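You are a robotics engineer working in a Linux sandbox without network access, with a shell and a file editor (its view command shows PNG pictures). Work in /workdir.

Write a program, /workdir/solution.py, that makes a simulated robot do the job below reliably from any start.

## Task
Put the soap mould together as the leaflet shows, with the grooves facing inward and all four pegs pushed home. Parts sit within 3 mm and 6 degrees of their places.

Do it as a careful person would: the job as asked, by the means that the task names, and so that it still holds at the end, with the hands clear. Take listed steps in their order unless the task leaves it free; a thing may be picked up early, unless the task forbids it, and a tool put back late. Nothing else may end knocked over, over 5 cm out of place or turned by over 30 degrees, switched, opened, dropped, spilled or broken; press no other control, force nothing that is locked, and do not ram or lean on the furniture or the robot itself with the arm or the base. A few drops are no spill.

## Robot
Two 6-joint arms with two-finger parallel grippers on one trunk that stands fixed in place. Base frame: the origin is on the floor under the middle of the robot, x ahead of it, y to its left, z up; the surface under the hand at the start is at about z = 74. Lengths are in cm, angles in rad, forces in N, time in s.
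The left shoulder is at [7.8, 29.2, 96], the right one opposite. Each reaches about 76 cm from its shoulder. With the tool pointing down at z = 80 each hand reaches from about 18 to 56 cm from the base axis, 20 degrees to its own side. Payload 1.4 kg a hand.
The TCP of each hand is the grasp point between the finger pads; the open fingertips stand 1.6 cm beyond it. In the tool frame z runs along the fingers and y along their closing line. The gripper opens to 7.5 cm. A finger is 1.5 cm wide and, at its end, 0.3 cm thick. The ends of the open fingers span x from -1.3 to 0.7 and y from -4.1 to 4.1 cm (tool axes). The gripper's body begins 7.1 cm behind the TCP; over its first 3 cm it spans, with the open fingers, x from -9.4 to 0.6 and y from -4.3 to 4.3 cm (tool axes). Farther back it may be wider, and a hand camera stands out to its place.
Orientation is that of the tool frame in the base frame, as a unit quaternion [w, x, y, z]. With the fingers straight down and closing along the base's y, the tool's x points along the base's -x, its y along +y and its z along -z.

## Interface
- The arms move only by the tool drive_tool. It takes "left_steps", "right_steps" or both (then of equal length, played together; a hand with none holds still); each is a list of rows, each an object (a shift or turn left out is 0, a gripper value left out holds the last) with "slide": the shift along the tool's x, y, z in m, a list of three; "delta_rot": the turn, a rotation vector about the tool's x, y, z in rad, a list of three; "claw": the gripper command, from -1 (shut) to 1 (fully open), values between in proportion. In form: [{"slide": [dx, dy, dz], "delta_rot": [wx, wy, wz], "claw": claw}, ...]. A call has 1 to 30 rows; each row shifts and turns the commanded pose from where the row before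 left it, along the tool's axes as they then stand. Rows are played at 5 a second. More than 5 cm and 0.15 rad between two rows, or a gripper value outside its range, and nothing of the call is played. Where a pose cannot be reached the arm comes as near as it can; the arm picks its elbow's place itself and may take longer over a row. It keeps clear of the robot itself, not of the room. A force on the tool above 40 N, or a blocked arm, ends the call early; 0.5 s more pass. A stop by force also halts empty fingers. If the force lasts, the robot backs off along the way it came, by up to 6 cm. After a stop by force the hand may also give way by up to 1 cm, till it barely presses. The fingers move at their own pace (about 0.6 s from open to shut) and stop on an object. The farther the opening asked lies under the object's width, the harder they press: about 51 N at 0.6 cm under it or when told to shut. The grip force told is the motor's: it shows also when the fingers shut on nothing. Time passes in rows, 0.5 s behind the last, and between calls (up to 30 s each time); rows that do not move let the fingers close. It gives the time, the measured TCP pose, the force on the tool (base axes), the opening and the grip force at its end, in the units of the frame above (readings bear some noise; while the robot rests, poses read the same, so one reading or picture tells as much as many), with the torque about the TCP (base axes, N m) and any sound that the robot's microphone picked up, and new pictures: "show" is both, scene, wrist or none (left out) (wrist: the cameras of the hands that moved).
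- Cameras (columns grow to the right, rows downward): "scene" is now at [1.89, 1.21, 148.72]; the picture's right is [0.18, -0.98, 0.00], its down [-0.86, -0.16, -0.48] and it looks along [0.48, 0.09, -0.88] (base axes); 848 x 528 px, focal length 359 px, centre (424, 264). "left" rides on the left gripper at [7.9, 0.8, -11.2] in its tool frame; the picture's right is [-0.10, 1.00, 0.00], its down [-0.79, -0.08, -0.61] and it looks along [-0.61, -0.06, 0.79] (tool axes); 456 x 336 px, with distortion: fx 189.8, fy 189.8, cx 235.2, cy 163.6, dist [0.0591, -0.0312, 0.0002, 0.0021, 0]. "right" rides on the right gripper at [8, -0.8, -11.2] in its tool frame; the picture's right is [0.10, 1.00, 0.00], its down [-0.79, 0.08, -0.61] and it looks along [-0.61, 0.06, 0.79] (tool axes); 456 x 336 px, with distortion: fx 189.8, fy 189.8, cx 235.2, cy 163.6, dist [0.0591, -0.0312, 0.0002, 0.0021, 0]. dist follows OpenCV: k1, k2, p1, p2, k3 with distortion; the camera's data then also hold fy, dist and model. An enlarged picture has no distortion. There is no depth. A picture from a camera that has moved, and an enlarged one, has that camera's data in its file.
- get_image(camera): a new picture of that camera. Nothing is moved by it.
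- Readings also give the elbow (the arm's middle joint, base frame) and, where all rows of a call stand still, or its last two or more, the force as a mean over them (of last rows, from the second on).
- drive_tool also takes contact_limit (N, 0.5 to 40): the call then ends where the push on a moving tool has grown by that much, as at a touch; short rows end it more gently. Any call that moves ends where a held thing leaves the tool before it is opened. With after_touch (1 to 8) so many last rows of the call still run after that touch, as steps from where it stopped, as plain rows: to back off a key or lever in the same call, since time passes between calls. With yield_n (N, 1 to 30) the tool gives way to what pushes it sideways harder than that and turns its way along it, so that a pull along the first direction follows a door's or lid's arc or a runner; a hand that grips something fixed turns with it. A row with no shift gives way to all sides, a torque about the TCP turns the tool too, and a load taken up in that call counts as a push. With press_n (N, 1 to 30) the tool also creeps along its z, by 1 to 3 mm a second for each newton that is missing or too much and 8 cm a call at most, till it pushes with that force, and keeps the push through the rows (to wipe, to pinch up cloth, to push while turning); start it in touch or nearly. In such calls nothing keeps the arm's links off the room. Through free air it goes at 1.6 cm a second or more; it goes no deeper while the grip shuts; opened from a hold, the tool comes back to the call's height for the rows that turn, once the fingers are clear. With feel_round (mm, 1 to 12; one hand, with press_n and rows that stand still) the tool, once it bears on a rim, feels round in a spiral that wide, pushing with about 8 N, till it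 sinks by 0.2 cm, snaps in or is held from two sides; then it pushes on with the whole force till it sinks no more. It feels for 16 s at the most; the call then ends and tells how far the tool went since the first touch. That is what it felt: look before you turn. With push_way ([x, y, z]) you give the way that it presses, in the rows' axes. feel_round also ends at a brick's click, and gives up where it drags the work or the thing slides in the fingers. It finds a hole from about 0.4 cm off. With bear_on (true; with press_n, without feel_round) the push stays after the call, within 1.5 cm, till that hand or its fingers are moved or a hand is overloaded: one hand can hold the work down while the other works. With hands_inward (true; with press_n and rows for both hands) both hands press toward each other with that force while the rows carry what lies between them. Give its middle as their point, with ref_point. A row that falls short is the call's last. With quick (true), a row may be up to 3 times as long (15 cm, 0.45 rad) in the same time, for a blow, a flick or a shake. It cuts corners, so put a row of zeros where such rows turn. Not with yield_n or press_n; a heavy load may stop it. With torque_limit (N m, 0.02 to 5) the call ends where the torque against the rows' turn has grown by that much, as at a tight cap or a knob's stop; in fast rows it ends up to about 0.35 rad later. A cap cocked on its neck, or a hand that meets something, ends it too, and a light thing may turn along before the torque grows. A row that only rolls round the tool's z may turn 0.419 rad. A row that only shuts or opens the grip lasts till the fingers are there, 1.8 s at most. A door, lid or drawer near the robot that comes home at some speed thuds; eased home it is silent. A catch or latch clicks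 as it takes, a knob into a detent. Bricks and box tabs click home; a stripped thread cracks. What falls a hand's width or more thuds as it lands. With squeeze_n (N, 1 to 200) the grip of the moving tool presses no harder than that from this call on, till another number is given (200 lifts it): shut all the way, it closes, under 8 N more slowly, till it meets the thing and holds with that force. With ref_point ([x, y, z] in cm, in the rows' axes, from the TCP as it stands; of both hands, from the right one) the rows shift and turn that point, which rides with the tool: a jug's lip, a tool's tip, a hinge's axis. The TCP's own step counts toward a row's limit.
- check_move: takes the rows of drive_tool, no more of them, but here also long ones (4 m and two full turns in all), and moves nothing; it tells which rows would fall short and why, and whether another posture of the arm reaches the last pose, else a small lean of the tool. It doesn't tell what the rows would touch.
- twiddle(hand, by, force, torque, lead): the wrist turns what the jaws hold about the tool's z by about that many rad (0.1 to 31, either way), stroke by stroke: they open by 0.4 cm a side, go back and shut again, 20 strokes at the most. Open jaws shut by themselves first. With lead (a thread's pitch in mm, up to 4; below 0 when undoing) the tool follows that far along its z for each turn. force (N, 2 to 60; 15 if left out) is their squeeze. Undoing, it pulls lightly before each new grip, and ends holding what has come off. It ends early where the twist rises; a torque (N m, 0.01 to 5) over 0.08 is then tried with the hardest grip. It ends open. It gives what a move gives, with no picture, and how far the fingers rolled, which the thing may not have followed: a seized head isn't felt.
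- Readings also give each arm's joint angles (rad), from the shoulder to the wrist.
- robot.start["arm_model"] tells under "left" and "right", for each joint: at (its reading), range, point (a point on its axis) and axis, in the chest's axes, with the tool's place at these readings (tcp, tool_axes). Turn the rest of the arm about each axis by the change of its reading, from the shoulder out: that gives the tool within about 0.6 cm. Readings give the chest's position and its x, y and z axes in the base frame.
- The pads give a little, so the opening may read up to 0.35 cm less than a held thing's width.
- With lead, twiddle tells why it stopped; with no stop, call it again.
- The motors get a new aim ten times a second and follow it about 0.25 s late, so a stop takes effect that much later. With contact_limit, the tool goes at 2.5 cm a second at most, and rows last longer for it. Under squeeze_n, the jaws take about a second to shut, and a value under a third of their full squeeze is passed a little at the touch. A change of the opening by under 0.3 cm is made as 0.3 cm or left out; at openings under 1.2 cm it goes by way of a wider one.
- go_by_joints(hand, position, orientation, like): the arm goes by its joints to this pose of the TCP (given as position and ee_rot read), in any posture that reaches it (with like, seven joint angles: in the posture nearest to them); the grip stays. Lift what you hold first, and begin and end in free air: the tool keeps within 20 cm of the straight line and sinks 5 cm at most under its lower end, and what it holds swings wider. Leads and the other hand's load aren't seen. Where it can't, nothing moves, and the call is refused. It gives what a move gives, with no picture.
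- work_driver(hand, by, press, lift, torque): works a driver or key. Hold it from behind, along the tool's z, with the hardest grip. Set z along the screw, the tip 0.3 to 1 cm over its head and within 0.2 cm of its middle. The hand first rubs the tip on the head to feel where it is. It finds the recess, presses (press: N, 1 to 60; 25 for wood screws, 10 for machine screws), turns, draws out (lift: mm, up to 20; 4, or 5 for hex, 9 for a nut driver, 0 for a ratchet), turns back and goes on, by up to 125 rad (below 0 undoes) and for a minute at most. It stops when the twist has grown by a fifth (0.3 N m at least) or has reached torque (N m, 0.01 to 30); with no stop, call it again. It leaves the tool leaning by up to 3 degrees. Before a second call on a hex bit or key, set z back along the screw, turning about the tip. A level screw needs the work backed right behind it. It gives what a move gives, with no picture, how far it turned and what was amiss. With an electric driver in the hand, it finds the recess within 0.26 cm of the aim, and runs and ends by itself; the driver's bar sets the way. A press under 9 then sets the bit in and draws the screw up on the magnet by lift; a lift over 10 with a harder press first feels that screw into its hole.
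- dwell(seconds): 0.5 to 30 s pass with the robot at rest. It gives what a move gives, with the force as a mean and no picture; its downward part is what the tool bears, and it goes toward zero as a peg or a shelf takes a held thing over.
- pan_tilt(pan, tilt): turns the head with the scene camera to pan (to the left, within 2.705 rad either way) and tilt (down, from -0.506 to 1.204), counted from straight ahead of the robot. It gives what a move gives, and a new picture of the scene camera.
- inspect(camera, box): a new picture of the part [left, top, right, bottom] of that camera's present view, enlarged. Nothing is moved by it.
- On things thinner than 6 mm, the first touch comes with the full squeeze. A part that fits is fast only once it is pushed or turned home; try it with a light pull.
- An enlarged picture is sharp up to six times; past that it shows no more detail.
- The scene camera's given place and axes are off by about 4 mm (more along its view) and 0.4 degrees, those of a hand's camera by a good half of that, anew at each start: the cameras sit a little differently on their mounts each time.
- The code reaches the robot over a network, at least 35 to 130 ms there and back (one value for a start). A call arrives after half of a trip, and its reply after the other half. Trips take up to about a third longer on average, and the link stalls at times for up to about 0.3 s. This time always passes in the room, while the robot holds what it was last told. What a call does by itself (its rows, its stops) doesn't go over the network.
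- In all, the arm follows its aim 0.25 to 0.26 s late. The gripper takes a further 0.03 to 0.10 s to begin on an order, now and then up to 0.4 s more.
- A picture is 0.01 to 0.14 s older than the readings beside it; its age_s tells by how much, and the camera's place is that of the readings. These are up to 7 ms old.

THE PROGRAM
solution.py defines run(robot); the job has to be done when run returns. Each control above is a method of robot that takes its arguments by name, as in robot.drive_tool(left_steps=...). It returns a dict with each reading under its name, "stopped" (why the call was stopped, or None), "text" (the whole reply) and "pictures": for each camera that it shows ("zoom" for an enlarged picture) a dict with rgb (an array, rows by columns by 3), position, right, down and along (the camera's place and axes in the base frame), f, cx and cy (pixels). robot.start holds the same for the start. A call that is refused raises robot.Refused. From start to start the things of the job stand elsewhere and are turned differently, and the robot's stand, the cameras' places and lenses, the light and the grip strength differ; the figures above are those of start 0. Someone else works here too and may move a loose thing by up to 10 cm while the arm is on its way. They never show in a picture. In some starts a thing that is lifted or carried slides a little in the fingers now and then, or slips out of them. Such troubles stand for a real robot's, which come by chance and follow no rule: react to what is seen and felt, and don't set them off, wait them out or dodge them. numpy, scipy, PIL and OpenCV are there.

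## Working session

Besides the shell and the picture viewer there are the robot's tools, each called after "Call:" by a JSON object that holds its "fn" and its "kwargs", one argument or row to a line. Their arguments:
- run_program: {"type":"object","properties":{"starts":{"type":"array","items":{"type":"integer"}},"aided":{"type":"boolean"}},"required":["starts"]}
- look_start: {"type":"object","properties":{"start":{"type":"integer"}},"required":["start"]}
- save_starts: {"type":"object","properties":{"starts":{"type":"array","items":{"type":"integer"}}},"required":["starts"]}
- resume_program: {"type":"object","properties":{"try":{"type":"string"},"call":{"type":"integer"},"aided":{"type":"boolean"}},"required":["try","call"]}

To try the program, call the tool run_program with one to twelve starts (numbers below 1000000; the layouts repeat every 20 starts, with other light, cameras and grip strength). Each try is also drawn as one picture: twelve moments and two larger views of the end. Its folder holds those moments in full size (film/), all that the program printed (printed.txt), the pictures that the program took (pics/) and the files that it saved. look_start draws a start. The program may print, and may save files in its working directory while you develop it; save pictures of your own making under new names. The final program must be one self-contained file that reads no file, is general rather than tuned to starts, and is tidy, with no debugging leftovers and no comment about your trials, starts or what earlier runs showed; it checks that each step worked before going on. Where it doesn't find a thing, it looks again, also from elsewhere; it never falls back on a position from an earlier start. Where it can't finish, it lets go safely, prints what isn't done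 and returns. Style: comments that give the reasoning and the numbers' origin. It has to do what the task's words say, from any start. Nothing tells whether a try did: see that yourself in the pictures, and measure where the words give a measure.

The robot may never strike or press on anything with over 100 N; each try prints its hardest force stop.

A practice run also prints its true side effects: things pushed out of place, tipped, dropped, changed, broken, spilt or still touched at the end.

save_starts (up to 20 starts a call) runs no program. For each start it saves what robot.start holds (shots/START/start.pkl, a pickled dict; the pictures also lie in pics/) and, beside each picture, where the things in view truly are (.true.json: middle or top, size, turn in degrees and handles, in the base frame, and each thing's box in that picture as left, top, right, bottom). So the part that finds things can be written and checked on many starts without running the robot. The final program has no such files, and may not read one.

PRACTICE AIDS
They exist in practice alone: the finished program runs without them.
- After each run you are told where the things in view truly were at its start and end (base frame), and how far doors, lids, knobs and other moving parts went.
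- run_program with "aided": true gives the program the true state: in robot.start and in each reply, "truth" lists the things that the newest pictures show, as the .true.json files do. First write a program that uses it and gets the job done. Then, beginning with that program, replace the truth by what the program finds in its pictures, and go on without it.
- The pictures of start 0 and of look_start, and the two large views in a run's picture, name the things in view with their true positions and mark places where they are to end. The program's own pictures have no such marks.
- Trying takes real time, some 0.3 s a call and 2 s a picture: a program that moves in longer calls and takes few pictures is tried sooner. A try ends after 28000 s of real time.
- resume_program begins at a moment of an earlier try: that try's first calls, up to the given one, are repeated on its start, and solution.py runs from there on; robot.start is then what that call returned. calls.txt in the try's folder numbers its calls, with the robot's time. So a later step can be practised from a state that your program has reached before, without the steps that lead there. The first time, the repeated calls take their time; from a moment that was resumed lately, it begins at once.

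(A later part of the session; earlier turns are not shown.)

Call:
{"fn": "run_program", "kwargs": {
  "starts": [100,101,102,103,104,105,106,107,108,109]
}}

```text
start 100: the program ran to its end; ended at 1017 s after 1156 calls; force stops 0; side effects: none; picture: runs/054_start100/film.png
truly, at the start (base frame, cm): soap mould base middle [40.9, 15.9, 74.9], turned -87.0 degrees; mould end board middle [46.6, -6.4, 77.6], turned -92.0 degrees; mould side board middle [47.9, 38.1, 76.5], turned -1.0 degrees; long divider middle [51.6, 46.6, 77.1], turned -7.0 degrees; top batten middle [67.5, 7.7, 74.6], turned -96.0 degrees; mould end board middle [46.2, -11.4, 77.6], turned -87.0 degrees; mould side board middle [45.5, 41.5, 76.5], turned 0.0 degrees; long divider middle [52.1, 50.7, 77.1], turned -7.0 degrees; top batten middle [47.2, 65.3, 74.6], turned -32.0 degrees; short divider middle [37.8, -21.5, 77.1], turned -73.0 degrees; mould peg middle [61.2, -20.8, 78.2], turned -116.0 degrees; short divider middle [38.9, -25.0, 77.1], turned -73.0 degrees; mould peg middle [59.6, -24.1, 78.2], turned -116.0 degrees; short divider middle [40.0, -28.6, 77.1], turned -73.0 degrees; mould peg middle [57.9, -27.4, 78.2], turned -116.0 degrees; short divider middle [41.1, -32.1, 77.1], turned -73.0 degrees
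truly, at the end (base frame, cm): soap mould base middle [39.0, 15.6, 74.9], turned -87.0 degrees; mould end board middle [38.2, 28.4, 78.8], turned 93.0 degrees; mould side board middle [47.3, 16.1, 78.3], turned -87.0 degrees; long divider middle [36.4, 15.3, 78.3], turned -87.0 degrees; top batten middle [34.0, 15.3, 81.5], turned -87.0 degrees; mould end board middle [39.8, 2.7, 78.8], turned -87.0 degrees; mould side board middle [30.9, 15.0, 78.3], turned 93.0 degrees; long divider middle [41.5, 15.6, 78.3], turned -87.0 degrees; top batten middle [44.1, 15.9, 81.5], turned -87.0 degrees; short divider middle [39.3, 8.1, 78.3], turned -87.0 degrees; mould peg middle [30.4, 2.2, 79.5], turned -31.0 degrees; short divider middle [39.0, 13.0, 78.3], turned -87.0 degrees; mould peg middle [49.1, 3.3, 79.5], turned -71.0 degrees; short divider middle [38.8, 17.9, 78.3], turned -86.0 degrees; mould peg middle [28.9, 27.9, 79.5], turned -28.0 degrees; short divider middle [38.5, 22.8, 78.3], turned -86.0 degrees
Trouble: the short divider 1 does not sit as it should

start 101: the program ran to its end; ended at 780 s after 883 calls; force stops 0; side effects: none; picture: runs/054_start101/film.png
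truly, at the start (base frame, cm): soap mould base middle [37.5, 6.3, 74.9], turned -93.0 degrees; mould end board middle [43.4, -14.6, 77.6], turned -97.0 degrees; mould side board middle [40.3, 26.2, 76.5], turned 1.0 degrees; long divider middle [35.1, 36.5, 77.1], turned -7.0 degrees; top batten middle [53.1, 6.2, 74.6], turned -89.0 degrees; mould end board middle [39.4, -22.1, 77.6], turned 90.0 degrees; mould side board middle [40.6, 29.9, 76.5], turned -2.0 degrees; long divider middle [35.6, 40.6, 77.1], turned -7.0 degrees; top batten middle [53.6, 50.7, 74.6], turned -178.0 degrees; short divider middle [36.9, -29.6, 77.1], turned -83.0 degrees; mould peg middle [51.8, -28.5, 78.2], turned -77.0 degrees; short divider middle [37.3, -33.3, 77.1], turned -83.0 degrees; mould peg middle [52.7, -32.1, 78.2], turned -77.0 degrees; short divider middle [37.8, -37.0, 77.1], turned -83.0 degrees; mould peg middle [53.5, -35.7, 78.2], turned -77.0 degrees; short divider middle [38.2, -40.7, 77.1], turned -83.0 degrees
truly, at the end (base frame, cm): soap mould base middle [37.5, 6.3, 74.9], turned -93.0 degrees; mould end board middle [36.8, -6.5, 78.8], turned -93.0 degrees; mould side board middle [45.7, 5.9, 78.3], turned -93.0 degrees; long divider middle [40.2, 6.2, 78.3], turned -93.0 degrees; top batten middle [32.5, 6.7, 81.4], turned -93.0 degrees; mould end board middle [38.3, 19.2, 78.8], turned 87.0 degrees; mould side board middle [29.4, 6.9, 78.3], turned 87.0 degrees; long divider middle [35.1, 6.5, 78.3], turned -93.0 degrees; top batten middle [42.7, 6.1, 81.4], turned 87.0 degrees; short divider middle [37.5, 3.9, 78.3], turned -94.0 degrees; mould peg middle [27.6, -6.0, 79.5], turned 102.0 degrees; short divider middle [37.3, -0.9, 78.3], turned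 -94.0 degrees; mould peg middle [46.1, -7.0, 79.5], turned 26.0 degrees; short divider middle [37.8, 8.8, 78.3], turned -93.0 degrees; mould peg middle [29.0, 19.7, 79.5], turned 72.0 degrees; short divider middle [38.1, 13.7, 78.3], turned -93.0 degrees

start 102: the program ran to its end; ended at 909 s after 988 calls; force stops 0; side effects: none; picture: runs/054_start102/film.png
truly, at the start (base frame, cm): soap mould base middle [40.4, 4.1, 74.9], turned 77.0 degrees; mould end board middle [62.0, -29.3, 77.6], turned 173.0 degrees; mould side board middle [45.9, 25.9, 76.5], turned 0.0 degrees; long divider middle [50.8, 45.0, 77.1], turned -1.0 degrees; top batten middle [59.7, 4.0, 74.6], turned 93.0 degrees; mould end board middle [44.6, -43.7, 77.6], turned -59.0 degrees; mould side board middle [44.0, 32.7, 76.5], turned 13.0 degrees; long divider middle [50.9, 49.2, 77.1], turned -1.0 degrees; top batten middle [51.7, 63.6, 74.6], turned 156.0 degrees; short divider middle [39.9, -18.2, 77.1], turned -87.0 degrees; mould peg middle [55.9, -18.3, 78.2], turned -102.0 degrees; short divider middle [40.1, -21.9, 77.1], turned -87.0 degrees; mould peg middle [55.1, -21.9, 78.2], turned -102.0 degrees; short divider middle [40.3, -25.6, 77.1], turned -87.0 degrees; mould peg middle [54.3, -25.5, 78.2], turned -102.0 degrees; short divider middle [40.5, -29.3, 77.1], turned -87.0 degrees
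truly, at the end (base frame, cm): soap mould base middle [40.4, 4.1, 74.9], turned 77.0 degrees; mould end board middle [37.4, -8.4, 78.8], turned -103.0 degrees; mould side board middle [32.5, 6.0, 78.3], turned 76.0 degrees; long divider middle [42.9, 3.6, 78.3], turned -104.0 degrees; top batten middle [45.5, 3.0, 81.5], turned 76.0 degrees; mould end board middle [43.4, 16.7, 78.8], turned 77.0 degrees; mould side board middle [48.3, 2.3, 78.3], turned -104.0 degrees; long divider middle [38.0, 4.7, 78.3], turned -104.0 degrees; top batten middle [35.5, 5.3, 81.4], turned 77.0 degrees; short divider middle [38.7, -2.9, 78.3], turned -103.0 degrees; mould peg middle [28.3, -6.3, 79.5], turned -28.0 degrees; short divider middle [39.9, 1.8, 78.3], turned -103.0 degrees; mould peg middle [46.4, -10.5, 79.5], turned -163.0 degrees; short divider middle [41.1, 6.5, 78.3], turned -104.0 degrees; mould peg middle [34.4, 18.9, 79.5], turned 17.0 degrees; short divider middle [42.1, 11.3, 78.3], turned -103.0 degrees
Trouble: the left hand's camera does not show what it should
Trouble: the short divider 1 does not sit as it should

start 103: the program ran to its end; ended at 865 s after 1015 calls; force stops 0; side effects: none; picture: runs/054_start103/film.png
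truly, at the start (base frame, cm): soap mould base middle [44.7, 16.3, 74.9], turned -95.0 degrees; mould end board middle [38.5, -4.4, 77.6], turned 90.0 degrees; mould side board middle [43.9, 37.5, 76.5], turned 1.0 degrees; long divider middle [42.3, 47.2, 77.1], turned 0.0 degrees; top batten middle [62.1, 18.9, 74.6], turned 88.0 degrees; mould end board middle [40.1, -12.6, 77.6], turned 96.0 degrees; mould side board middle [47.0, 42.0, 76.5], turned 2.0 degrees; long divider middle [42.3, 51.4, 77.1], turned 0.0 degrees; top batten middle [44.9, 64.3, 74.6], turned 143.0 degrees; short divider middle [36.8, -21.4, 77.1], turned -68.0 degrees; mould peg middle [58.2, -10.8, 78.2], turned -88.0 degrees; short divider middle [38.2, -24.8, 77.1], turned -68.0 degrees; mould peg middle [58.4, -14.5, 78.2], turned -88.0 degrees; short divider middle [39.5, -28.2, 77.1], turned -68.0 degrees; mould peg middle [58.5, -18.2, 78.2], turned -88.0 degrees; short divider middle [40.9, -31.7, 77.1], turned -68.0 degrees
truly, at the end (base frame, cm): soap mould base middle [39.3, 16.6, 74.9], turned -94.0 degrees; mould end board middle [38.3, 3.8, 78.8], turned -94.0 degrees; mould side board middle [31.1, 17.2, 78.3], turned 86.0 degrees; long divider middle [41.7, 16.4, 78.3], turned -94.0 degrees; top batten middle [44.3, 16.2, 81.4], turned 86.0 degrees; mould end board middle [40.2, 29.5, 78.8], turned 86.0 degrees; mould side board middle [47.3, 16.0, 78.3], turned -94.0 degrees; long divider middle [36.7, 16.8, 78.3], turned -94.0 degrees; top batten middle [34.2, 17.0, 81.4], turned 86.0 degrees; short divider middle [38.8, 9.3, 78.3], turned -94.0 degrees; mould peg middle [49.4, 28.9, 79.5], turned -124.0 degrees; short divider middle [39.0, 14.2, 78.3], turned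 -94.0 degrees; mould peg middle [29.1, 4.5, 79.5], turned -19.0 degrees; short divider middle [39.7, 23.8, 78.3], turned -94.0 degrees; mould peg middle [47.7, 3.2, 79.5], turned -63.0 degrees; short divider middle [39.4, 19.1, 78.3], turned -94.0 degrees

start 104: the program ran to its end; ended at 820 s after 949 calls; force stops 0; side effects: none; picture: runs/054_start104/film.png
truly, at the start (base frame, cm): soap mould base middle [35.0, 15.7, 74.9], turned 81.0 degrees; mould end board middle [36.6, -7.9, 77.6], turned -102.0 degrees; mould side board middle [40.5, 36.5, 76.5], turned 0.0 degrees; long divider middle [36.0, 46.0, 77.1], turned 0.0 degrees; top batten middle [58.0, 14.1, 74.6], turned 74.0 degrees; mould end board middle [56.5, -22.8, 77.6], turned 10.0 degrees; mould side board middle [39.5, 40.0, 76.5], turned 0.0 degrees; long divider middle [36.0, 50.2, 77.1], turned 0.0 degrees; top batten middle [45.2, 63.4, 74.6], turned -161.0 degrees; short divider middle [36.2, -18.3, 77.1], turned -86.0 degrees; mould peg middle [50.1, -17.8, 78.2], turned -95.0 degrees; short divider middle [36.4, -22.0, 77.1], turned -86.0 degrees; mould peg middle [49.8, -21.5, 78.2], turned -95.0 degrees; short divider middle [36.7, -25.7, 77.1], turned -86.0 degrees; mould peg middle [49.5, -25.2, 78.2], turned -95.0 degrees; short divider middle [36.9, -29.4, 77.1], turned -86.0 degrees
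truly, at the end (base frame, cm): soap mould base middle [35.0, 15.7, 74.9], turned 81.0 degrees; mould end board middle [37.0, 28.5, 78.8], turned 81.0 degrees; mould side board middle [43.0, 14.5, 78.3], turned -99.0 degrees; long divider middle [37.5, 15.3, 78.3], turned -99.0 degrees; top batten middle [30.0, 16.6, 81.4], turned 81.0 degrees; mould end board middle [33.0, 3.0, 78.8], turned -99.0 degrees; mould side board middle [27.0, 16.9, 78.3], turned 81.0 degrees; long divider middle [32.5, 16.0, 78.3], turned -99.0 degrees; top batten middle [40.0, 15.0, 81.5], turned 81.0 degrees; short divider middle [33.8, 8.4, 78.3], turned -98.0 degrees; mould peg middle [46.2, 27.1, 79.5], turned -113.0 degrees; short divider middle [34.7, 13.2, 78.3], turned -99.0 degrees; mould peg middle [23.8, 4.4, 79.5], turned 66.0 degrees; short divider middle [36.2, 22.9, 78.3], turned -99.0 degrees; mould peg middle [42.2, 1.6, 79.5], turned 6.0 degrees; short divider middle [35.4, 18.1, 78.3], turned -99.0 degrees

start 105: the program ran to its end; ended at 869 s after 938 calls; force stops 0; side effects: none; picture: runs/054_start105/film.png
truly, at the start (base frame, cm): soap mould base middle [40.2, 14.3, 74.9], turned -86.0 degrees; mould end board middle [38.2, -6.6, 77.6], turned -89.0 degrees; mould side board middle [44.1, 35.3, 76.5], turned -1.0 degrees; long divider middle [37.5, 48.6, 77.1], turned -10.0 degrees; top batten middle [58.7, 11.2, 74.6], turned -86.0 degrees; mould end board middle [34.9, -11.2, 77.6], turned -91.0 degrees; mould side board middle [38.9, 40.3, 76.5], turned 3.0 degrees; long divider middle [38.2, 52.8, 77.1], turned -10.0 degrees; top batten middle [45.5, 63.5, 74.6], turned -16.0 degrees; short divider middle [33.8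, -21.3, 77.1], turned -69.0 degrees; mould peg middle [62.7, -12.3, 78.2], turned -116.0 degrees; short divider middle [35.1, -24.7, 77.1], turned -69.0 degrees; mould peg middle [61.0, -15.6, 78.2], turned -116.0 degrees; short divider middle [36.4, -28.2, 77.1], turned -69.0 degrees; mould peg middle [59.4, -18.9, 78.2], turned -116.0 degrees; short divider middle [37.7, -31.6, 77.1], turned -69.0 degrees
truly, at the end (base frame, cm): soap mould base middle [40.2, 14.3, 74.9], turned -86.0 degrees; mould end board middle [39.2, 27.2, 78.8], turned 94.0 degrees; mould side board middle [48.3, 14.9, 78.3], turned -86.0 degrees; long divider middle [37.6, 14.2, 78.3], turned -86.0 degrees; top batten middle [45.2, 14.8, 81.4], turned -86.0 degrees; mould end board middle [41.1, 1.4, 78.8], turned -86.0 degrees; mould side board middle [32.1, 13.8, 78.3], turned 94.0 degrees; long divider middle [42.7, 14.5, 78.3], turned -86.0 degrees; top batten middle [35.0, 14.0, 81.4], turned -86.0 degrees; short divider middle [40.6, 7.1, 78.3], turned -86.0 degrees; mould peg middle [50.4, 2.2, 79.5], turned -131.0 degrees; short divider middle [40.3, 11.9, 78.3], turned -86.0 degrees; mould peg middle [31.9, 0.8, 79.5], turned -41.0 degrees; short divider middle [40.0, 16.8, 78.3], turned -86.0 degrees; mould peg middle [30.0, 26.6, 79.5], turned -26.0 degrees; short divider middle [39.7, 21.6, 78.3], turned -86.0 degrees

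start 106: the program ran to its end; ended at 1059 s after 1242 calls; force stops 0; side effects: none; picture: runs/054_start106/film.png
truly, at the start (base frame, cm): soap mould base middle [48.2, 6.2, 74.9], turned -94.0 degrees; mould end board middle [57.0, -14.5, 77.6], turned -95.0 degrees; mould side board middle [49.6, 27.2, 76.5], turned -3.0 degrees; long divider middle [51.0, 37.5, 77.1], turned 6.0 degrees; top batten middle [65.2, 7.9, 74.6], turned -85.0 degrees; mould end board middle [52.5, -19.7, 77.6], turned -92.0 degrees; mould side board middle [50.5, 31.5, 76.5], turned 0.0 degrees; long divider middle [50.5, 41.7, 77.1], turned 6.0 degrees; top batten middle [51.7, 54.2, 74.6], turned 29.0 degrees; short divider middle [44.3, -30.4, 77.1], turned -110.0 degrees; mould peg middle [58.4, -31.4, 78.2], turned -96.0 degrees; short divider middle [43.0, -33.9, 77.1], turned -110.0 degrees; mould peg middle [58.1, -35.1, 78.2], turned -96.0 degrees; short divider middle [41.8, -37.4, 77.1], turned -110.0 degrees; mould peg middle [57.7, -38.8, 78.2], turned -96.0 degrees; short divider middle [40.5, -40.8, 77.1], turned -110.0 degrees
truly, at the end (base frame, cm): soap mould base middle [43.8, 6.0, 74.9], turned -92.0 degrees; mould end board middle [43.2, -6.9, 78.8], turned -92.0 degrees; mould side board middle [51.8, 5.7, 78.3], turned -92.0 degrees; long divider middle [46.2, 5.9, 78.3], turned -92.0 degrees; top batten middle [38.7, 6.1, 81.4], turned -92.0 degrees; mould end board middle [44.2, 18.9, 78.8], turned 88.0 degrees; mould side board middle [35.6, 6.3, 78.3], turned 88.0 degrees; long divider middle [41.1, 6.1, 78.3], turned -92.0 degrees; top batten middle [48.8, 5.7, 81.4], turned -92.0 degrees; short divider middle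 [43.5, -1.3, 78.3], turned -92.0 degrees; mould peg middle [34.0, -6.6, 79.5], turned -2.0 degrees; short divider middle [43.6, 3.6, 78.3], turned -92.0 degrees; mould peg middle [52.5, -7.2, 79.5], turned -92.0 degrees; short divider middle [43.8, 8.5, 78.3], turned -92.0 degrees; mould peg middle [35.0, 19.3, 79.5], turned 13.0 degrees; short divider middle [43.9, 13.4, 78.3], turned -92.0 degrees
Trouble: the left hand's camera does not show what it should
Trouble: the side board 2 has its grooves the other way
Trouble: the side board 2 has its grooves the other way
Trouble: the side board 2 does not go into its seat
Trouble: the side board 2 has its grooves the other way
Trouble: the side board 2 has its grooves the other way

start 107: the program ran to its end; ended at 701 s after 842 calls; force stops 0; side effects: none; picture: runs/054_start107/film.png
truly, at the start (base frame, cm): soap mould base middle [38.4, 7.2, 74.9], turned -89.0 degrees; mould end board middle [31.4, -15.2, 77.6], turned -102.0 degrees; mould side board middle [38.7, 57.4, 76.5], turned -177.0 degrees; long divider middle [40.5, 39.2, 77.1], turned 1.0 degrees; top batten middle [58.1, -1.8, 74.6], turned 98.0 degrees; mould end board middle [38.8, -22.0, 77.6], turned -88.0 degrees; mould side board middle [65.0, 28.5, 76.5], turned -174.0 degrees; long divider middle [40.4, 43.4, 77.1], turned 1.0 degrees; top batten middle [40.2, 50.1, 74.6], turned 4.0 degrees; short divider middle [37.0, -28.3, 77.1], turned -100.0 degrees; mould peg middle [51.8, -30.7, 78.2], turned -76.0 degrees; short divider middle [36.4, -32.0, 77.1], turned -100.0 degrees; mould peg middle [52.7, -34.3, 78.2], turned -76.0 degrees; short divider middle [35.7, -35.6, 77.1], turned -100.0 degrees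; mould peg middle [53.6, -37.9, 78.2], turned -76.0 degrees; short divider middle [35.1, -39.3, 77.1], turned -100.0 degrees
truly, at the end (base frame, cm): soap mould base middle [38.4, 7.2, 74.9], turned -89.0 degrees; mould end board middle [38.2, 20.1, 78.8], turned 91.0 degrees; mould side board middle [46.5, 7.3, 78.3], turned -89.0 degrees; long divider middle [35.9, 7.2, 78.3], turned -89.0 degrees; top batten middle [43.6, 7.3, 81.5], turned 91.0 degrees; mould end board middle [38.6, -5.7, 78.8], turned -89.0 degrees; mould side board middle [30.3, 7.1, 78.3], turned 91.0 degrees; long divider middle [41.0, 7.3, 78.3], turned -89.0 degrees; top batten middle [33.4, 7.2, 81.5], turned -89.0 degrees; short divider middle [38.6, -0.1, 78.3], turned -89.0 degrees; mould peg middle [29.3, -5.8, 79.5], turned 106.0 degrees; short divider middle [38.6, 4.8, 78.3], turned -89.0 degrees; mould peg middle [48.0, -5.5, 79.5], turned 46.0 degrees; short divider middle [38.4, 14.6, 78.3], turned -89.0 degrees; mould peg middle [29.0, 19.9, 79.5], turned 61.0 degrees; short divider middle [38.5, 9.7, 78.3], turned -89.0 degrees
Trouble: the batten 1 is not where it was

start 108: the program ran to its end; ended at 1025 s after 1064 calls; force stops 0; side effects: none; picture: runs/054_start108/film.png
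truly, at the start (base frame, cm): soap mould base middle [43.3, 9.7, 74.9], turned -92.0 degrees; mould end board middle [43.3, -11.9, 77.6], turned -90.0 degrees; mould side board middle [46.0, 32.1, 76.5], turned 4.0 degrees; long divider middle [52.8, 43.1, 77.1], turned -3.0 degrees; top batten middle [62.6, 8.8, 74.6], turned -101.0 degrees; mould end board middle [46.4, -15.9, 77.6], turned -91.0 degrees; mould side board middle [44.8, 37.7, 76.5], turned -1.0 degrees; long divider middle [53.0, 47.3, 77.1], turned -3.0 degrees; top batten middle [49.4, 53.5, 74.6], turned 175.0 degrees; short divider middle [41.8, -24.1, 77.1], turned -86.0 degrees; mould peg middle [59.8, -25.2, 78.2], turned -112.0 degrees; short divider middle [42.0, -27.8, 77.1], turned -86.0 degrees; mould peg middle [58.4, -28.7, 78.2], turned -112.0 degrees; short divider middle [42.3, -31.5, 77.1], turned -86.0 degrees; mould peg middle [57.1, -32.1, 78.2], turned -112.0 degrees; short divider middle [42.6, -35.1, 77.1], turned -86.0 degrees
truly, at the end (base frame, cm): soap mould base middle [39.9, 9.5, 74.9], turned -92.0 degrees; mould end board middle [40.3, 22.3, 78.8], turned 88.0 degrees; mould side board middle [48.1, 9.2, 78.3], turned -92.0 degrees; long divider middle [42.5, 9.3, 78.3], turned -92.0 degrees; top batten middle [34.9, 9.5, 81.4], turned -91.0 degrees; mould end board middle [39.6, -3.5, 78.8], turned -92.0 degrees; mould side board middle [31.7, 9.6, 78.3], turned 88.0 degrees; long divider middle [37.4, 9.5, 78.3], turned -92.0 degrees; top batten middle [45.1, 9.4, 81.4], turned 88.0 degrees; short divider middle [39.7, 2.0, 78.3], turned -92.0 degrees; mould peg middle [30.2, -3.1, 79.5], turned -31.0 degrees; short divider middle [39.9, 7.0, 78.3],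 turned -92.0 degrees; mould peg middle [48.8, -3.6, 79.5], turned -107.0 degrees; short divider middle [40.1, 11.8, 78.3], turned -92.0 degrees; mould peg middle [30.9, 22.7, 79.5], turned -31.0 degrees; short divider middle [40.2, 16.8, 78.3], turned -92.0 degrees
Trouble: the side board 1 is no longer in the left hand

start 109: the program ran to its end; ended at 949 s after 1013 calls; force stops 0; side effects: none; picture: runs/054_start109/film.png
truly, at the start (base frame, cm): soap mould base middle [43.0, 15.3, 74.9], turned -89.0 degrees; mould end board middle [45.0, -5.7, 77.6], turned -90.0 degrees; mould side board middle [43.3, 36.0, 76.5], turned 5.0 degrees; long divider middle [47.9, 48.6, 77.1], turned -15.0 degrees; top batten middle [59.6, 17.0, 74.6], turned -97.0 degrees; mould end board middle [57.6, -10.3, 77.6], turned -95.0 degrees; mould side board middle [45.5, 41.5, 76.5], turned 0.0 degrees; long divider middle [49.0, 52.7, 77.1], turned -15.0 degrees; top batten middle [50.2, 67.3, 74.6], turned 0.0 degrees; short divider middle [34.9, -12.9, 77.1], turned -87.0 degrees; mould peg middle [60.8, -16.8, 78.2], turned -94.0 degrees; short divider middle [35.1, -16.6, 77.1], turned -87.0 degrees; mould peg middle [60.6, -20.5, 78.2], turned -94.0 degrees; short divider middle [35.2, -20.3, 77.1], turned -87.0 degrees; mould peg middle [60.3, -24.2, 78.2], turned -94.0 degrees; short divider middle [35.4, -24.0, 77.1], turned -87.0 degrees
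truly, at the end (base frame, cm): soap mould base middle [40.5, 15.2, 74.9], turned -88.0 degrees; mould end board middle [40.2, 28.1, 78.8], turned 92.0 degrees; mould side board middle [32.4, 15.0, 78.3], turned 92.0 degrees; long divider middle [43.0, 15.3, 78.3], turned -88.0 degrees; top batten middle [33.0, 45.6, 74.6], turned -29.0 degrees; mould end board middle [40.8, 2.3, 78.8], turned -89.0 degrees; mould side board middle [48.6, 15.4, 78.3], turned -88.0 degrees; long divider middle [37.9, 15.1, 78.3], turned -88.0 degrees; top batten middle [50.2, 67.3, 74.6], turned 0.0 degrees; short divider middle [40.6, 7.9, 78.3], turned -89.0 degrees; mould peg middle [31.6, 2.1, 79.5], turned -14.0 degrees; short divider middle [40.4, 17.6, 78.3], turned -88.0 degrees; mould peg middle [50.1, 2.6, 79.5], turned -58.0 degrees; short divider middle [40.5, 12.8, 78.3], turned -88.0 degrees; mould peg middle [30.9, 27.8, 79.5], turned -29.0 degrees; short divider middle [40.3, 22.6, 78.3], turned -88.0 degrees
Trouble: the batten 2 is not where it was
Trouble: the batten 2 does not go into its seat
Trouble: something holds the left hand back
Trouble: something holds the left hand back
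Trouble: something holds the left hand back
Trouble: something holds the left hand back
Trouble: something holds the left hand back
Trouble: something holds the left hand back
Trouble: something holds the left hand back
Trouble: something holds the left hand back
Not done: batten at (0, -5), batten at (0, 5)
```

```bash
cd /workdir; n=$(grep -n "STATE.*batten" runs/054_start109/log.txt | head -1 | cut -d: -f1); grep -n "PULL" runs/054_start109/log.txt | cut -c1-150; tail -n +$n runs/054_start109/log.txt | cut -c1-190 | head -150
```

```text
24: 136 PULL base left 15.00 4.00
50: 165 PULL batten 2 left 6 20.00 roll 0 5.50 4.58
1536 STATE 886 open ['batten at (0, -5)'] 2
1545    move r 40 gap 2.88 by [-27.16 -69.02 14.87] lag [-0.07 -0.21 -0.06 |-0.3  0.1 -0.1] F [2, -1, 1] 
1557 examined end board 1 0.53 396 0.04 [ 0.03 -0.04  0.02 | 0.0 -0.2 -0.1]
1557 examined end board 2 0.49 318 -0.01 [-0.01  0.04 -0.01 |-0.1  0.1 -0.1]
1557 examined side board 1 0.40 640 0.04 [ 0.03 -0.07  0.01 |-0.7 -0.0 -0.0]
1557 examined side board 2 0.30 476 0.02 [ 0.01  0.02 -0.00 | 0.7  0.0 -0.0]
1558 examined peg 1 0.47 31 0.01 [ 0.01  0.00  0.00 |-0.0  0.2  0.0]
1558 examined peg 2 0.25 42 0.12 [-0.00  0.01  0.11 |-0.0 -0.3  0.0]
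1558 examined peg 3 0.41 32 -0.01 [ 0.02  0.00 -0.01 |-0.0  0.4  0.0]
1558 examined peg 4 0.41 38 0.09 [-0.01  0.01  0.09 |-0.2 -0.5 -0.0]
1558 examined long divider 1 0.43 962 0.00 [ 0.03  0.02 -0.02 |-0.4  0.1 -0.1]
1558 examined long divider 2 0.45 949 -0.01 [ 0.03  0.02 -0.01 |-0.3  0.0 -0.0]
1558 examined short divider 1 0.46 376 0.05 [ 0.03 -0.05  0.02 | 0.0 -0.2  0.0]
1558 examined short divider 2 0.47 416 -0.02 [ 0.03 -0.07 -0.03 | 0.1  0.0 -0.0]
1558 examined short divider 3 0.49 387 -0.03 [ 0.01  0.01 -0.04 | 0.1 -0.1 -0.0]
1559 examined short divider 4 0.45 362 -0.09 [ 0.03 -0.05 -0.11 | 0.3  0.1 -0.2]
1559 STATE 898 open ['batten at (0, -5)'] 2
1559 STATE 898 open ['batten at (0, -5)'] 2
1559 HOP batten 2 left at 0, heading 0, pitch 10 -> batten at (0, -5) 4.22 1
1567    move l 31 open 3.4 gap 3.40 by [44.27 -38.32 -10.91] lag [-0.23  0.28 -0.03 | 0.0 -0.1  0.0] F [3, -1, 0] 
1569    look 187 l un 195 sup 0.31 0.48 low 0.33 hand [-0.93 -0.91  0.50 | 0.6 -0.1  1.0] batten 2 [-0.06 -0.00 -0.00 |-0.0 -0.0 -0.0] 0.56
1571    move l 4 gap 3.40 by [1.43 0.32 -7.52] lag [-0.13  0.00  0.21 |-0.1  0.2 -0.4] F [-4, 0, 1] 
1573    look 188 l un 8 sup 0.30 0.47 low 0.31 hand [-0.08 -0.00 -0.07 |-0.2  0.1  0.2] batten 2 [ 0.00  0.01  0.00 |-0.0 -0.0  0.0] 0.48
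1574    move l 4 gap 3.40 by [0.05 -0.30 -3.46] lag [-0.14  0.11  0.16 |-0.1 -0.1 -0.3] F [0, 0, 1] 
1576    look 189 l un 3 sup 0.27 0.46 low 0.30 hand [ 0.19  0.09 -0.11 |-0.2  0.2 -0.0] batten 2 [ 0.01  0.00  0.00 |-0.0 -0.0 -0.0] 0.36
1578    move l 2 open 0.0 gap 1.92 by [0.14 -0.11 -0.16] lag [-0.16  0.17  0.05 |-0.1 -0.1 -0.3] F [0, 0, 2] 
1579    move l 1 gap 1.92 by [0.17 -0.14 0.69] lag [-0.16  0.20 -0.26 | 0.1  0.4 -0.2] F [-1, 0, 0] 
1584    move l 11 gap 1.92 by [-10.76 -2.34 10.88] lag [-0.22  0.17 -0.02 |-0.2  0.3 -0.4] F [4, -2, -1] 
1587 weak 0.18 459
1588 weak 0.29 461
1589 weak 0.29 459
1589    look 190 l un 21 sup 0.29 0.36 0.45 low 0.27 hand [ 0.93  0.77 -0.23 |-0.1 -0.1 -1.0] grasp [-0.01 -0.02 -0.13 |-0.1  0.2  0.1] 0.27
1595    move l 3 gap 1.92 by [-0.38 -1.38 -1.96] lag [-0.14  0.16  0.16 |-0.3 -0.2 -0.3] F [2, -1, 0] 
1598    look 191 l un 3 sup 0.27 0.34 0.41 low 0.15 hand [ 0.02  0.00 -0.05 |-0.1 -0.1 -0.1] grasp [-0.00 -0.04  0.02 |-0.1 -0.0  0.0] 0.23
1600    move l 2 gap 1.92 by [0.18 -0.19 -0.90] lag [-0.19  0.12  0.13 |-0.3  0.1 -0.2] F [-2, 0, 0] 
1603    look 192 l un 1 sup 0.29 0.36 0.41 low 0.19 hand [ 0.01  0.01 -0.03 |-0.1  0.1  0.0] grasp [-0.02  0.04 -0.07 |-0.2 -0.0  0.1] 0.19
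1603 wide 0.19 0.20 169 [-0.05  0.05 -0.05 |-0.8 -0.0  0.2] look 193
1607    move l 4 gap 1.92 by [0.15 -0.13 -1.14] lag [-0.19  0.35  0.26 | 0.4 -0.2 -0.2] F [-1, 0, 1] 
1610    look 194 l un 1 sup 0.29 0.35 0.41 low 0.19 hand [-0.06 -0.06 -0.06 |-0.1  0.1  0.1] grasp [-0.01  0.02 -0.01 |-0.1  0.8  0.1] 0.19
1611 wide 0.19 0.21 163 [ 0.50  0.03 -0.10 |-0.8  0.8  0.3] look 195
1611 stage 1.07 try 0 short 1.72 [ 0.00 -0.06 -0.31 |-0.6  1.4  0.3] [-1.00 -0.30 1.40]
1617    move l 2 gap 1.92 by [0.25 -0.19 0.61] lag [-0.14  0.27 -0.08 |-0.0 -0.1 -0.1] F [-2, 0, -1] 
1620    move l 4 gap 1.92 by [0.12 -0.32 -0.83] lag [-0.10  0.35  0.30 | 0.4 -0.4 -0.0] F [-1, 0, 2] 
1624    look 196 l un 2 sup 0.28 0.35 0.40 low 0.19 hand [-0.03 -0.01  0.01 |-0.0 -0.0  0.1] grasp [ 0.01 -0.01  0.01 |-0.1  1.0  0.1] 0.19
1624 wide 0.19 0.20 178 [ 0.46 -0.02 -0.09 |-0.5  0.9  0.3] look 197
1624 stage 1.07 try 1 short 1.70 [ 0.06  0.05 -0.31 |-0.6  1.4  0.2] [-0.80 0.00 2.40]
1630    move l 2 gap 1.92 by [0.17 -0.29 0.65] lag [-0.15  0.14 -0.01 |-0.1 -0.1 -0.2] F [1, 0, -1] 
1633    move l 4 gap 1.88 by [0.14 -0.13 -0.92] lag [-0.21  0.32  0.33 | 0.4 -0.2  0.1] F [-2, 0, 1] 
1636    look 198 l un 2 sup 0.30 0.34 0.40 low 0.17 hand [-0.07 -0.04  0.03 | 0.0  0.0  0.0] grasp [ 0.01  0.01 -0.03 |-0.1  0.6  0.1] 0.17
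1636 wide 0.17 0.20 184 [ 0.50  0.01 -0.12 |-0.6  0.7  0.2] look 199
1636 stage 1.07 try 2 short 1.70 [ 0.00 -0.05 -0.37 |-0.3  1.1 -0.0] [-2.10 -0.30 1.10]
1641    move l 2 gap 1.88 by [0.17 -0.20 0.58] lag [-0.19  0.21 -0.11 |-0.0  0.2 -0.0] F [0, 0, 0] 
1646    move l 4 gap 1.92 by [0.19 -0.23 -0.78] lag [-0.13  0.34  0.26 | 0.3  0.1  0.1] F [-1, -1, 2] 
1649    look 200 l un 2 sup 0.30 0.36 0.40 low 0.17 hand [ 0.02  0.03 -0.02 |-0.0 -0.0 -0.0] grasp [ 0.04 -0.01  0.01 |-0.1  1.0 -0.0] 0.17
1649 wide 0.17 0.19 191 [ 0.37 -0.01 -0.05 |-0.6  1.0 -0.0] look 201
1649 stage 1.07 try 3 short 1.71 [ 0.17  0.00 -0.36 |-0.2  1.3 -0.3] [-0.70 -0.70 1.60]
1654    move l 2 gap 1.88 by [0.19 -0.50 0.69] lag [-0.15  0.13 -0.09 |-0.1  0.1 -0.0] F [-2, 0, -2] 
1658    move l 4 gap 1.92 by [0.14 -0.12 -0.83] lag [-0.16  0.30  0.11 | 0.3 -0.2  0.0] F [-3, 0, 3] 
1662    look 202 l un 2 sup 0.30 0.34 0.40 low 0.17 hand [-0.02  0.00  0.01 | 0.1  0.0  0.0] grasp [ 0.00 -0.00  0.00 |-0.1  1.6  0.0] 0.17
1662 wide 0.17 0.21 196 [ 0.53 -0.02 -0.12 |-0.5  1.4  0.2] look 203
1662 stage 1.07 try 4 short 1.71 [-0.02  0.02 -0.17 |-0.3  1.9 -0.0] [-3.40 -0.10 3.00]
1668    move l 2 gap 1.88 by [0.20 -0.08 0.84] lag [-0.21  0.16 -0.09 | 0.2  0.2 -0.2] F [0, 0, -1] 
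1671    move l 4 gap 1.88 by [0.22 -0.17 -0.84] lag [-0.19  0.32  0.27 | 0.2 -0.0 -0.0] F [-1, -1, 2] 
1675    look 204 l un 2 sup 0.30 0.36 0.40 low 0.17 hand [-0.01  0.01  0.01 |-0.0 -0.0 -0.0] grasp [ 0.03 -0.02 -0.03 |-0.1  0.9  0.0] 0.17
1675 wide 0.17 0.19 204 [ 0.36 -0.04 -0.10 |-0.5  0.8  0.2] look 205
1675 stage 1.07 try 5 short 1.70 [ 0.14  0.01 -0.41 |-0.2  1.1 -0.0] [-1.20 -1.10 2.50]
1680    move l 2 gap 1.88 by [0.07 -0.44 0.65] lag [-0.16  0.22 -0.12 | 0.3 -0.1 -0.1] F [2, -1, 0] 
1683    move l 4 gap 1.88 by [0.15 -0.24 -0.79] lag [-0.21  0.35  0.18 | 0.5 -0.2  0.0] F [1, 0, 2] 
1686    look 206 l un 2 sup 0.31 0.35 0.40 low 0.17 hand [-0.01 -0.03  0.00 | 0.0  0.0  0.0] grasp [ 0.00  0.00 -0.02 |-0.1  1.0  0.1] 0.17
1686 wide 0.17 0.20 202 [ 0.44  0.01 -0.10 |-0.5  1.1  0.2] look 207
1686 stage 1.07 try 6 short 1.69 [ 0.04 -0.16 -0.31 |-0.3  1.4  0.1] [0.70 -0.30 1.70]
1692    move l 2 gap 1.88 by [0.44 -0.34 0.72] lag [-0.23  0.20 -0.18 | 0.0 -0.2  0.0] F [-1, 0, -1] 
1696    move l 4 gap 1.92 by [0.24 -0.21 -0.70] lag [-0.26  0.38  0.17 | 0.5  0.0 -0.1] F [-3, 1, 3] 
1699    look 208 l un 2 sup 0.30 0.35 0.40 low 0.16 hand [ 0.02  0.02 -0.02 |-0.0  0.1 -0.0] grasp [ 0.01 -0.00  0.00 |-0.1  0.7 -0.0] 0.16
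1699 wide 0.16 0.19 207 [ 0.42 -0.01 -0.08 |-0.5  0.7  0.1] look 209
1699 stage 1.07 try 7 short 1.67 [ 0.07  0.04 -0.35 |-0.0  1.2 -0.1] [-2.70 0.80 2.70]
1704    move l 2 gap 1.88 by [0.11 -0.23 0.72] lag [-0.09  0.12 -0.08 |-0.0 -0.1  0.2] F [0, 0, -2] 
1707    move l 4 gap 1.88 by [0.05 -0.11 -0.83] lag [-0.18  0.30  0.27 | 0.3 -0.2 -0.1] F [0, -1, 2] 
1710    look 210 l un 2 sup 0.31 0.37 0.40 low 0.17 hand [-0.01  0.01  0.01 |-0.0 -0.1 -0.0] grasp [ 0.01 -0.00 -0.00 |-0.0  0.7  0.1] 0.17
1711 wide 0.17 0.20 210 [ 0.36 -0.00 -0.07 |-0.4  0.7  0.1] look 211
1711 stage 1.07 try 8 short 1.66 [ 0.12 -0.07 -0.44 |-0.1  0.8  0.2] [0.40 -0.80 2.40]
1715    move l 2 gap 1.88 by [0.18 -0.53 0.62] lag [-0.14  0.21 -0.05 | 0.1  0.1 -0.1] F [1, 0, -1] 
1718    move l 4 gap 1.92 by [0.13 -0.24 -0.86] lag [-0.14  0.25  0.28 | 0.3 -0.0 -0.2] F [2, 0, 3] 
1721    look 212 l un 2 sup 0.30 0.36 0.40 low 0.16 hand [ 0.10  0.02 -0.01 |-0.1 -0.0 -0.1] grasp [-0.03  0.00  0.04 |-0.1  1.0  0.1] 0.16
1721 wide 0.16 0.19 209 [ 0.56  0.01 -0.06 |-0.3  1.2  0.0] look 213
1721 stage 1.07 try 9 short 1.68 [-0.11 -0.02 -0.31 |-0.1  1.2  0.1] [1.80 0.50 2.70]
1726    move l 2 gap 1.92 by [0.29 -0.10 0.68] lag [-0.20  0.10 -0.02 |-0.0  0.1 -0.3] F [-1, 1, -1] 
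1730    move l 4 gap 1.92 by [0.21 -0.07 -0.91] lag [-0.13  0.39  0.24 | 0.4 -0.1 -0.1] F [1, -2, 3] 
1733    look 214 l un 2 sup 0.30 0.37 0.40 low 0.18 hand [-0.14 -0.04  0.02 | 0.1  0.0  0.2] grasp [ 0.00 -0.01  0.02 |-0.1  0.8  0.0] 0.18
1734 wide 0.18 0.19 212 [ 0.44 -0.01 -0.06 |-0.4  0.8  0.1] look 215
1734 stage 1.07 try 10 short 1.68 [ 0.02  0.09 -0.35 |-0.1  1.2  0.2] [1.30 -1.80 3.20]
1739    move l 2 gap 1.92 by [-0.07 -0.24 0.67] lag [-0.11  0.22 -0.06 |-0.0 -0.1 -0.2] F [-1, 0, 0] 
1742    move l 4 gap 1.92 by [0.09 -0.26 -0.86] lag [-0.12  0.39  0.32 | 0.4 -0.3 -0.1] F [-2, 0, 3] 
1746    look 216 l un 2 sup 0.30 0.36 0.40 low 0.17 hand [ 0.01 -0.03  0.00 | 0.0  0.0 -0.0] grasp [-0.01  0.03 -0.07 |-0.1  0.2  0.1] 0.17
1746 wide 0.17 0.18 211 [ 0.33  0.04 -0.13 |-0.4  0.2  0.1] look 217
1746 stage 1.07 try 11 short 1.66 [ 0.09 -0.12 -0.50 |-0.4  0.6  0.1] [-2.10 0.50 2.90]
1752    move l 2 gap 1.92 by [0.34 -0.56 0.51] lag [-0.18  0.31  0.05 | 0.6 -0.2 -0.2] F [-1, 1, -1] 
1756    move l 4 gap 1.92 by [0.19 -0.36 -0.97] lag [-0.05  0.48  0.24 | 0.6 -0.2  0.0] F [-2, 0, 4] 
1760    look 218 l un 2 sup 0.29 0.37 0.40 low 0.16 hand [ 0.00  0.05 -0.02 |-0.0  0.0  0.0] grasp [-0.00 -0.02  0.01 |-0.1  0.8 -0.1] 0.16
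1760 wide 0.16 0.19 212 [ 0.46 -0.03 -0.09 |-0.2  0.8 -0.0] look 219
1760 stage 1.07 try 12 short 1.66 [ 0.05  0.22 -0.33 |-0.3  1.2 -0.2] [-1.60 0.20 3.50]
1765    move l 2 gap 1.92 by [-0.03 -0.23 0.63] lag [-0.15  0.21 -0.02 | 0.2  0.1  0.2] F [2, -1, -1] 
1768    move l 4 gap 1.92 by [0.14 -0.21 -0.87] lag [-0.25  0.32  0.24 | 0.5  0.1  0.2] F [1, -2, 4] 
1772    look 220 l un 2 sup 0.29 0.36 0.41 low 0.17 hand [-0.02 -0.02  0.00 | 0.0 -0.0 -0.0] grasp [ 0.00  0.01  0.00 |-0.0  1.2  0.1] 0.17
1772 wide 0.17 0.19 215 [ 0.40  0.01 -0.07 |-0.1  1.2  0.2] look 221
1772 stage 1.07 try 13 short 1.69 [ 0.08 -0.08 -0.32 |-0.0  1.5 -0.2] [1.20 -1.60 3.70]
1778    move l 2 gap 1.92 by [0.23 -0.39 1.12] lag [-0.27  0.29  0.03 | 0.2 -0.0 -0.3] F [-1, 0, -1] 
1778 TROUBLE the batten 2 does not go into its seat 
1778 STATE 992 open ['batten at (0, -5)'] 2
1787    move l 29 gap 1.92 by [-33.67 40.32 12.91] lag [-0.67  1.35 -0.13 | 2.3  1.5 -5.2] F [-3, 5, 0] 
1788 TROUBLE something holds the left hand back 
1788 STATE 994 open ['batten at (0, -5)'] 2
1790    move l 2 gap 1.92 by [0.81 -1.48 0.13] lag [-0.75  1.05 -0.05 | 2.6  1.6 -6.0] F [-4, 4, 0] 
1792 TROUBLE something holds the left hand back 
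1792 STATE 996 open ['batten at (0, -5)'] 2
1795    move l 3 gap 1.92 by [0.85 -1.26 0.04] lag [-0.86  1.13 -0.15 | 2.3  1.8 -5.9] F [-3, 0, -2] 
1796 TROUBLE something holds the left hand back 
1796 STATE 998 open ['batten at (0, -5)'] 2
1798    move l 3 gap 1.92 by [0.89 -1.32 0.19] lag [-0.83  1.16 -0.01 | 2.5  1.8 -5.9] F [-3, 2, -1] 
1800 TROUBLE something holds the left hand back 
1800 STATE 1000 open ['batten at (0, -5)'] 2
1801    move l 2 gap 1.92 by [0.92 -1.36 0.02] lag [-0.91  1.15 -0.02 | 2.6  1.7 -5.8] F [-4, 2, -1] 
1802 TROUBLE something holds the left hand back 
1802 STATE 1002 open ['batten at (0, -5)'] 2
1804    move l 3 gap 1.92 by [0.99 -1.32 0.07] lag [-0.77  1.11 -0.03 | 2.6  1.8 -6.0] F [-3, 5, 0] 
1806 TROUBLE something holds the left hand back 
1806 STATE 1004 open ['batten at (0, -5)'] 2
1807    move l 3 gap 1.92 by [0.87 -1.29 0.07] lag [-0.89  1.13 -0.09 | 2.5  2.1 -6.0] F [-3, 6, 1] 
1809 TROUBLE something holds the left hand back 
1809 STATE 1006 open ['batten at (0, -5)'] 2
1810    move l 2 gap 1.92 by [1.00 -1.32 0.13] lag [-0.85  1.12 -0.04 | 2.4  1.8 -6.0] F [-4, 0, -3] 
1812 TROUBLE something holds the left hand back 
1826 SET DOWN batten 2 None
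1851    move l 19 gap 1.92 by [27.91 -13.70 -10.90] lag [-0.06 -0.05  0.03 |-0.1  0.1  0.3] F [-2, -2, -1] 
1857    move l 15 gap 1.92 by [-0.02 0.08 -11.19] lag [-0.02 -0.02  0.05 | 0.1  0.0  0.0] F [1, -1, 4] 
1858    move l 2 open 3.4 gap 3.40 by [0.02 0.02 -0.05] lag [-0.24 -0.39  0.05 |-0.7  0.6  0.1] F [-2, 0, 6] 
1859    move l 3 gap 3.40 by [-0.59 0.52 3.02] lag [-0.07 -0.18 -0.17 | 0.1  0.3  0.0] F [1, 0, -1] 
1864    move l 22 gap 3.40 by [-25.97 12.42 19.19] lag [ 0.04  0.08 -0.18 | 0.0 -0.2 -0.4] F [1, 0, 0] 
1864 END 1013 peak MB 306
```

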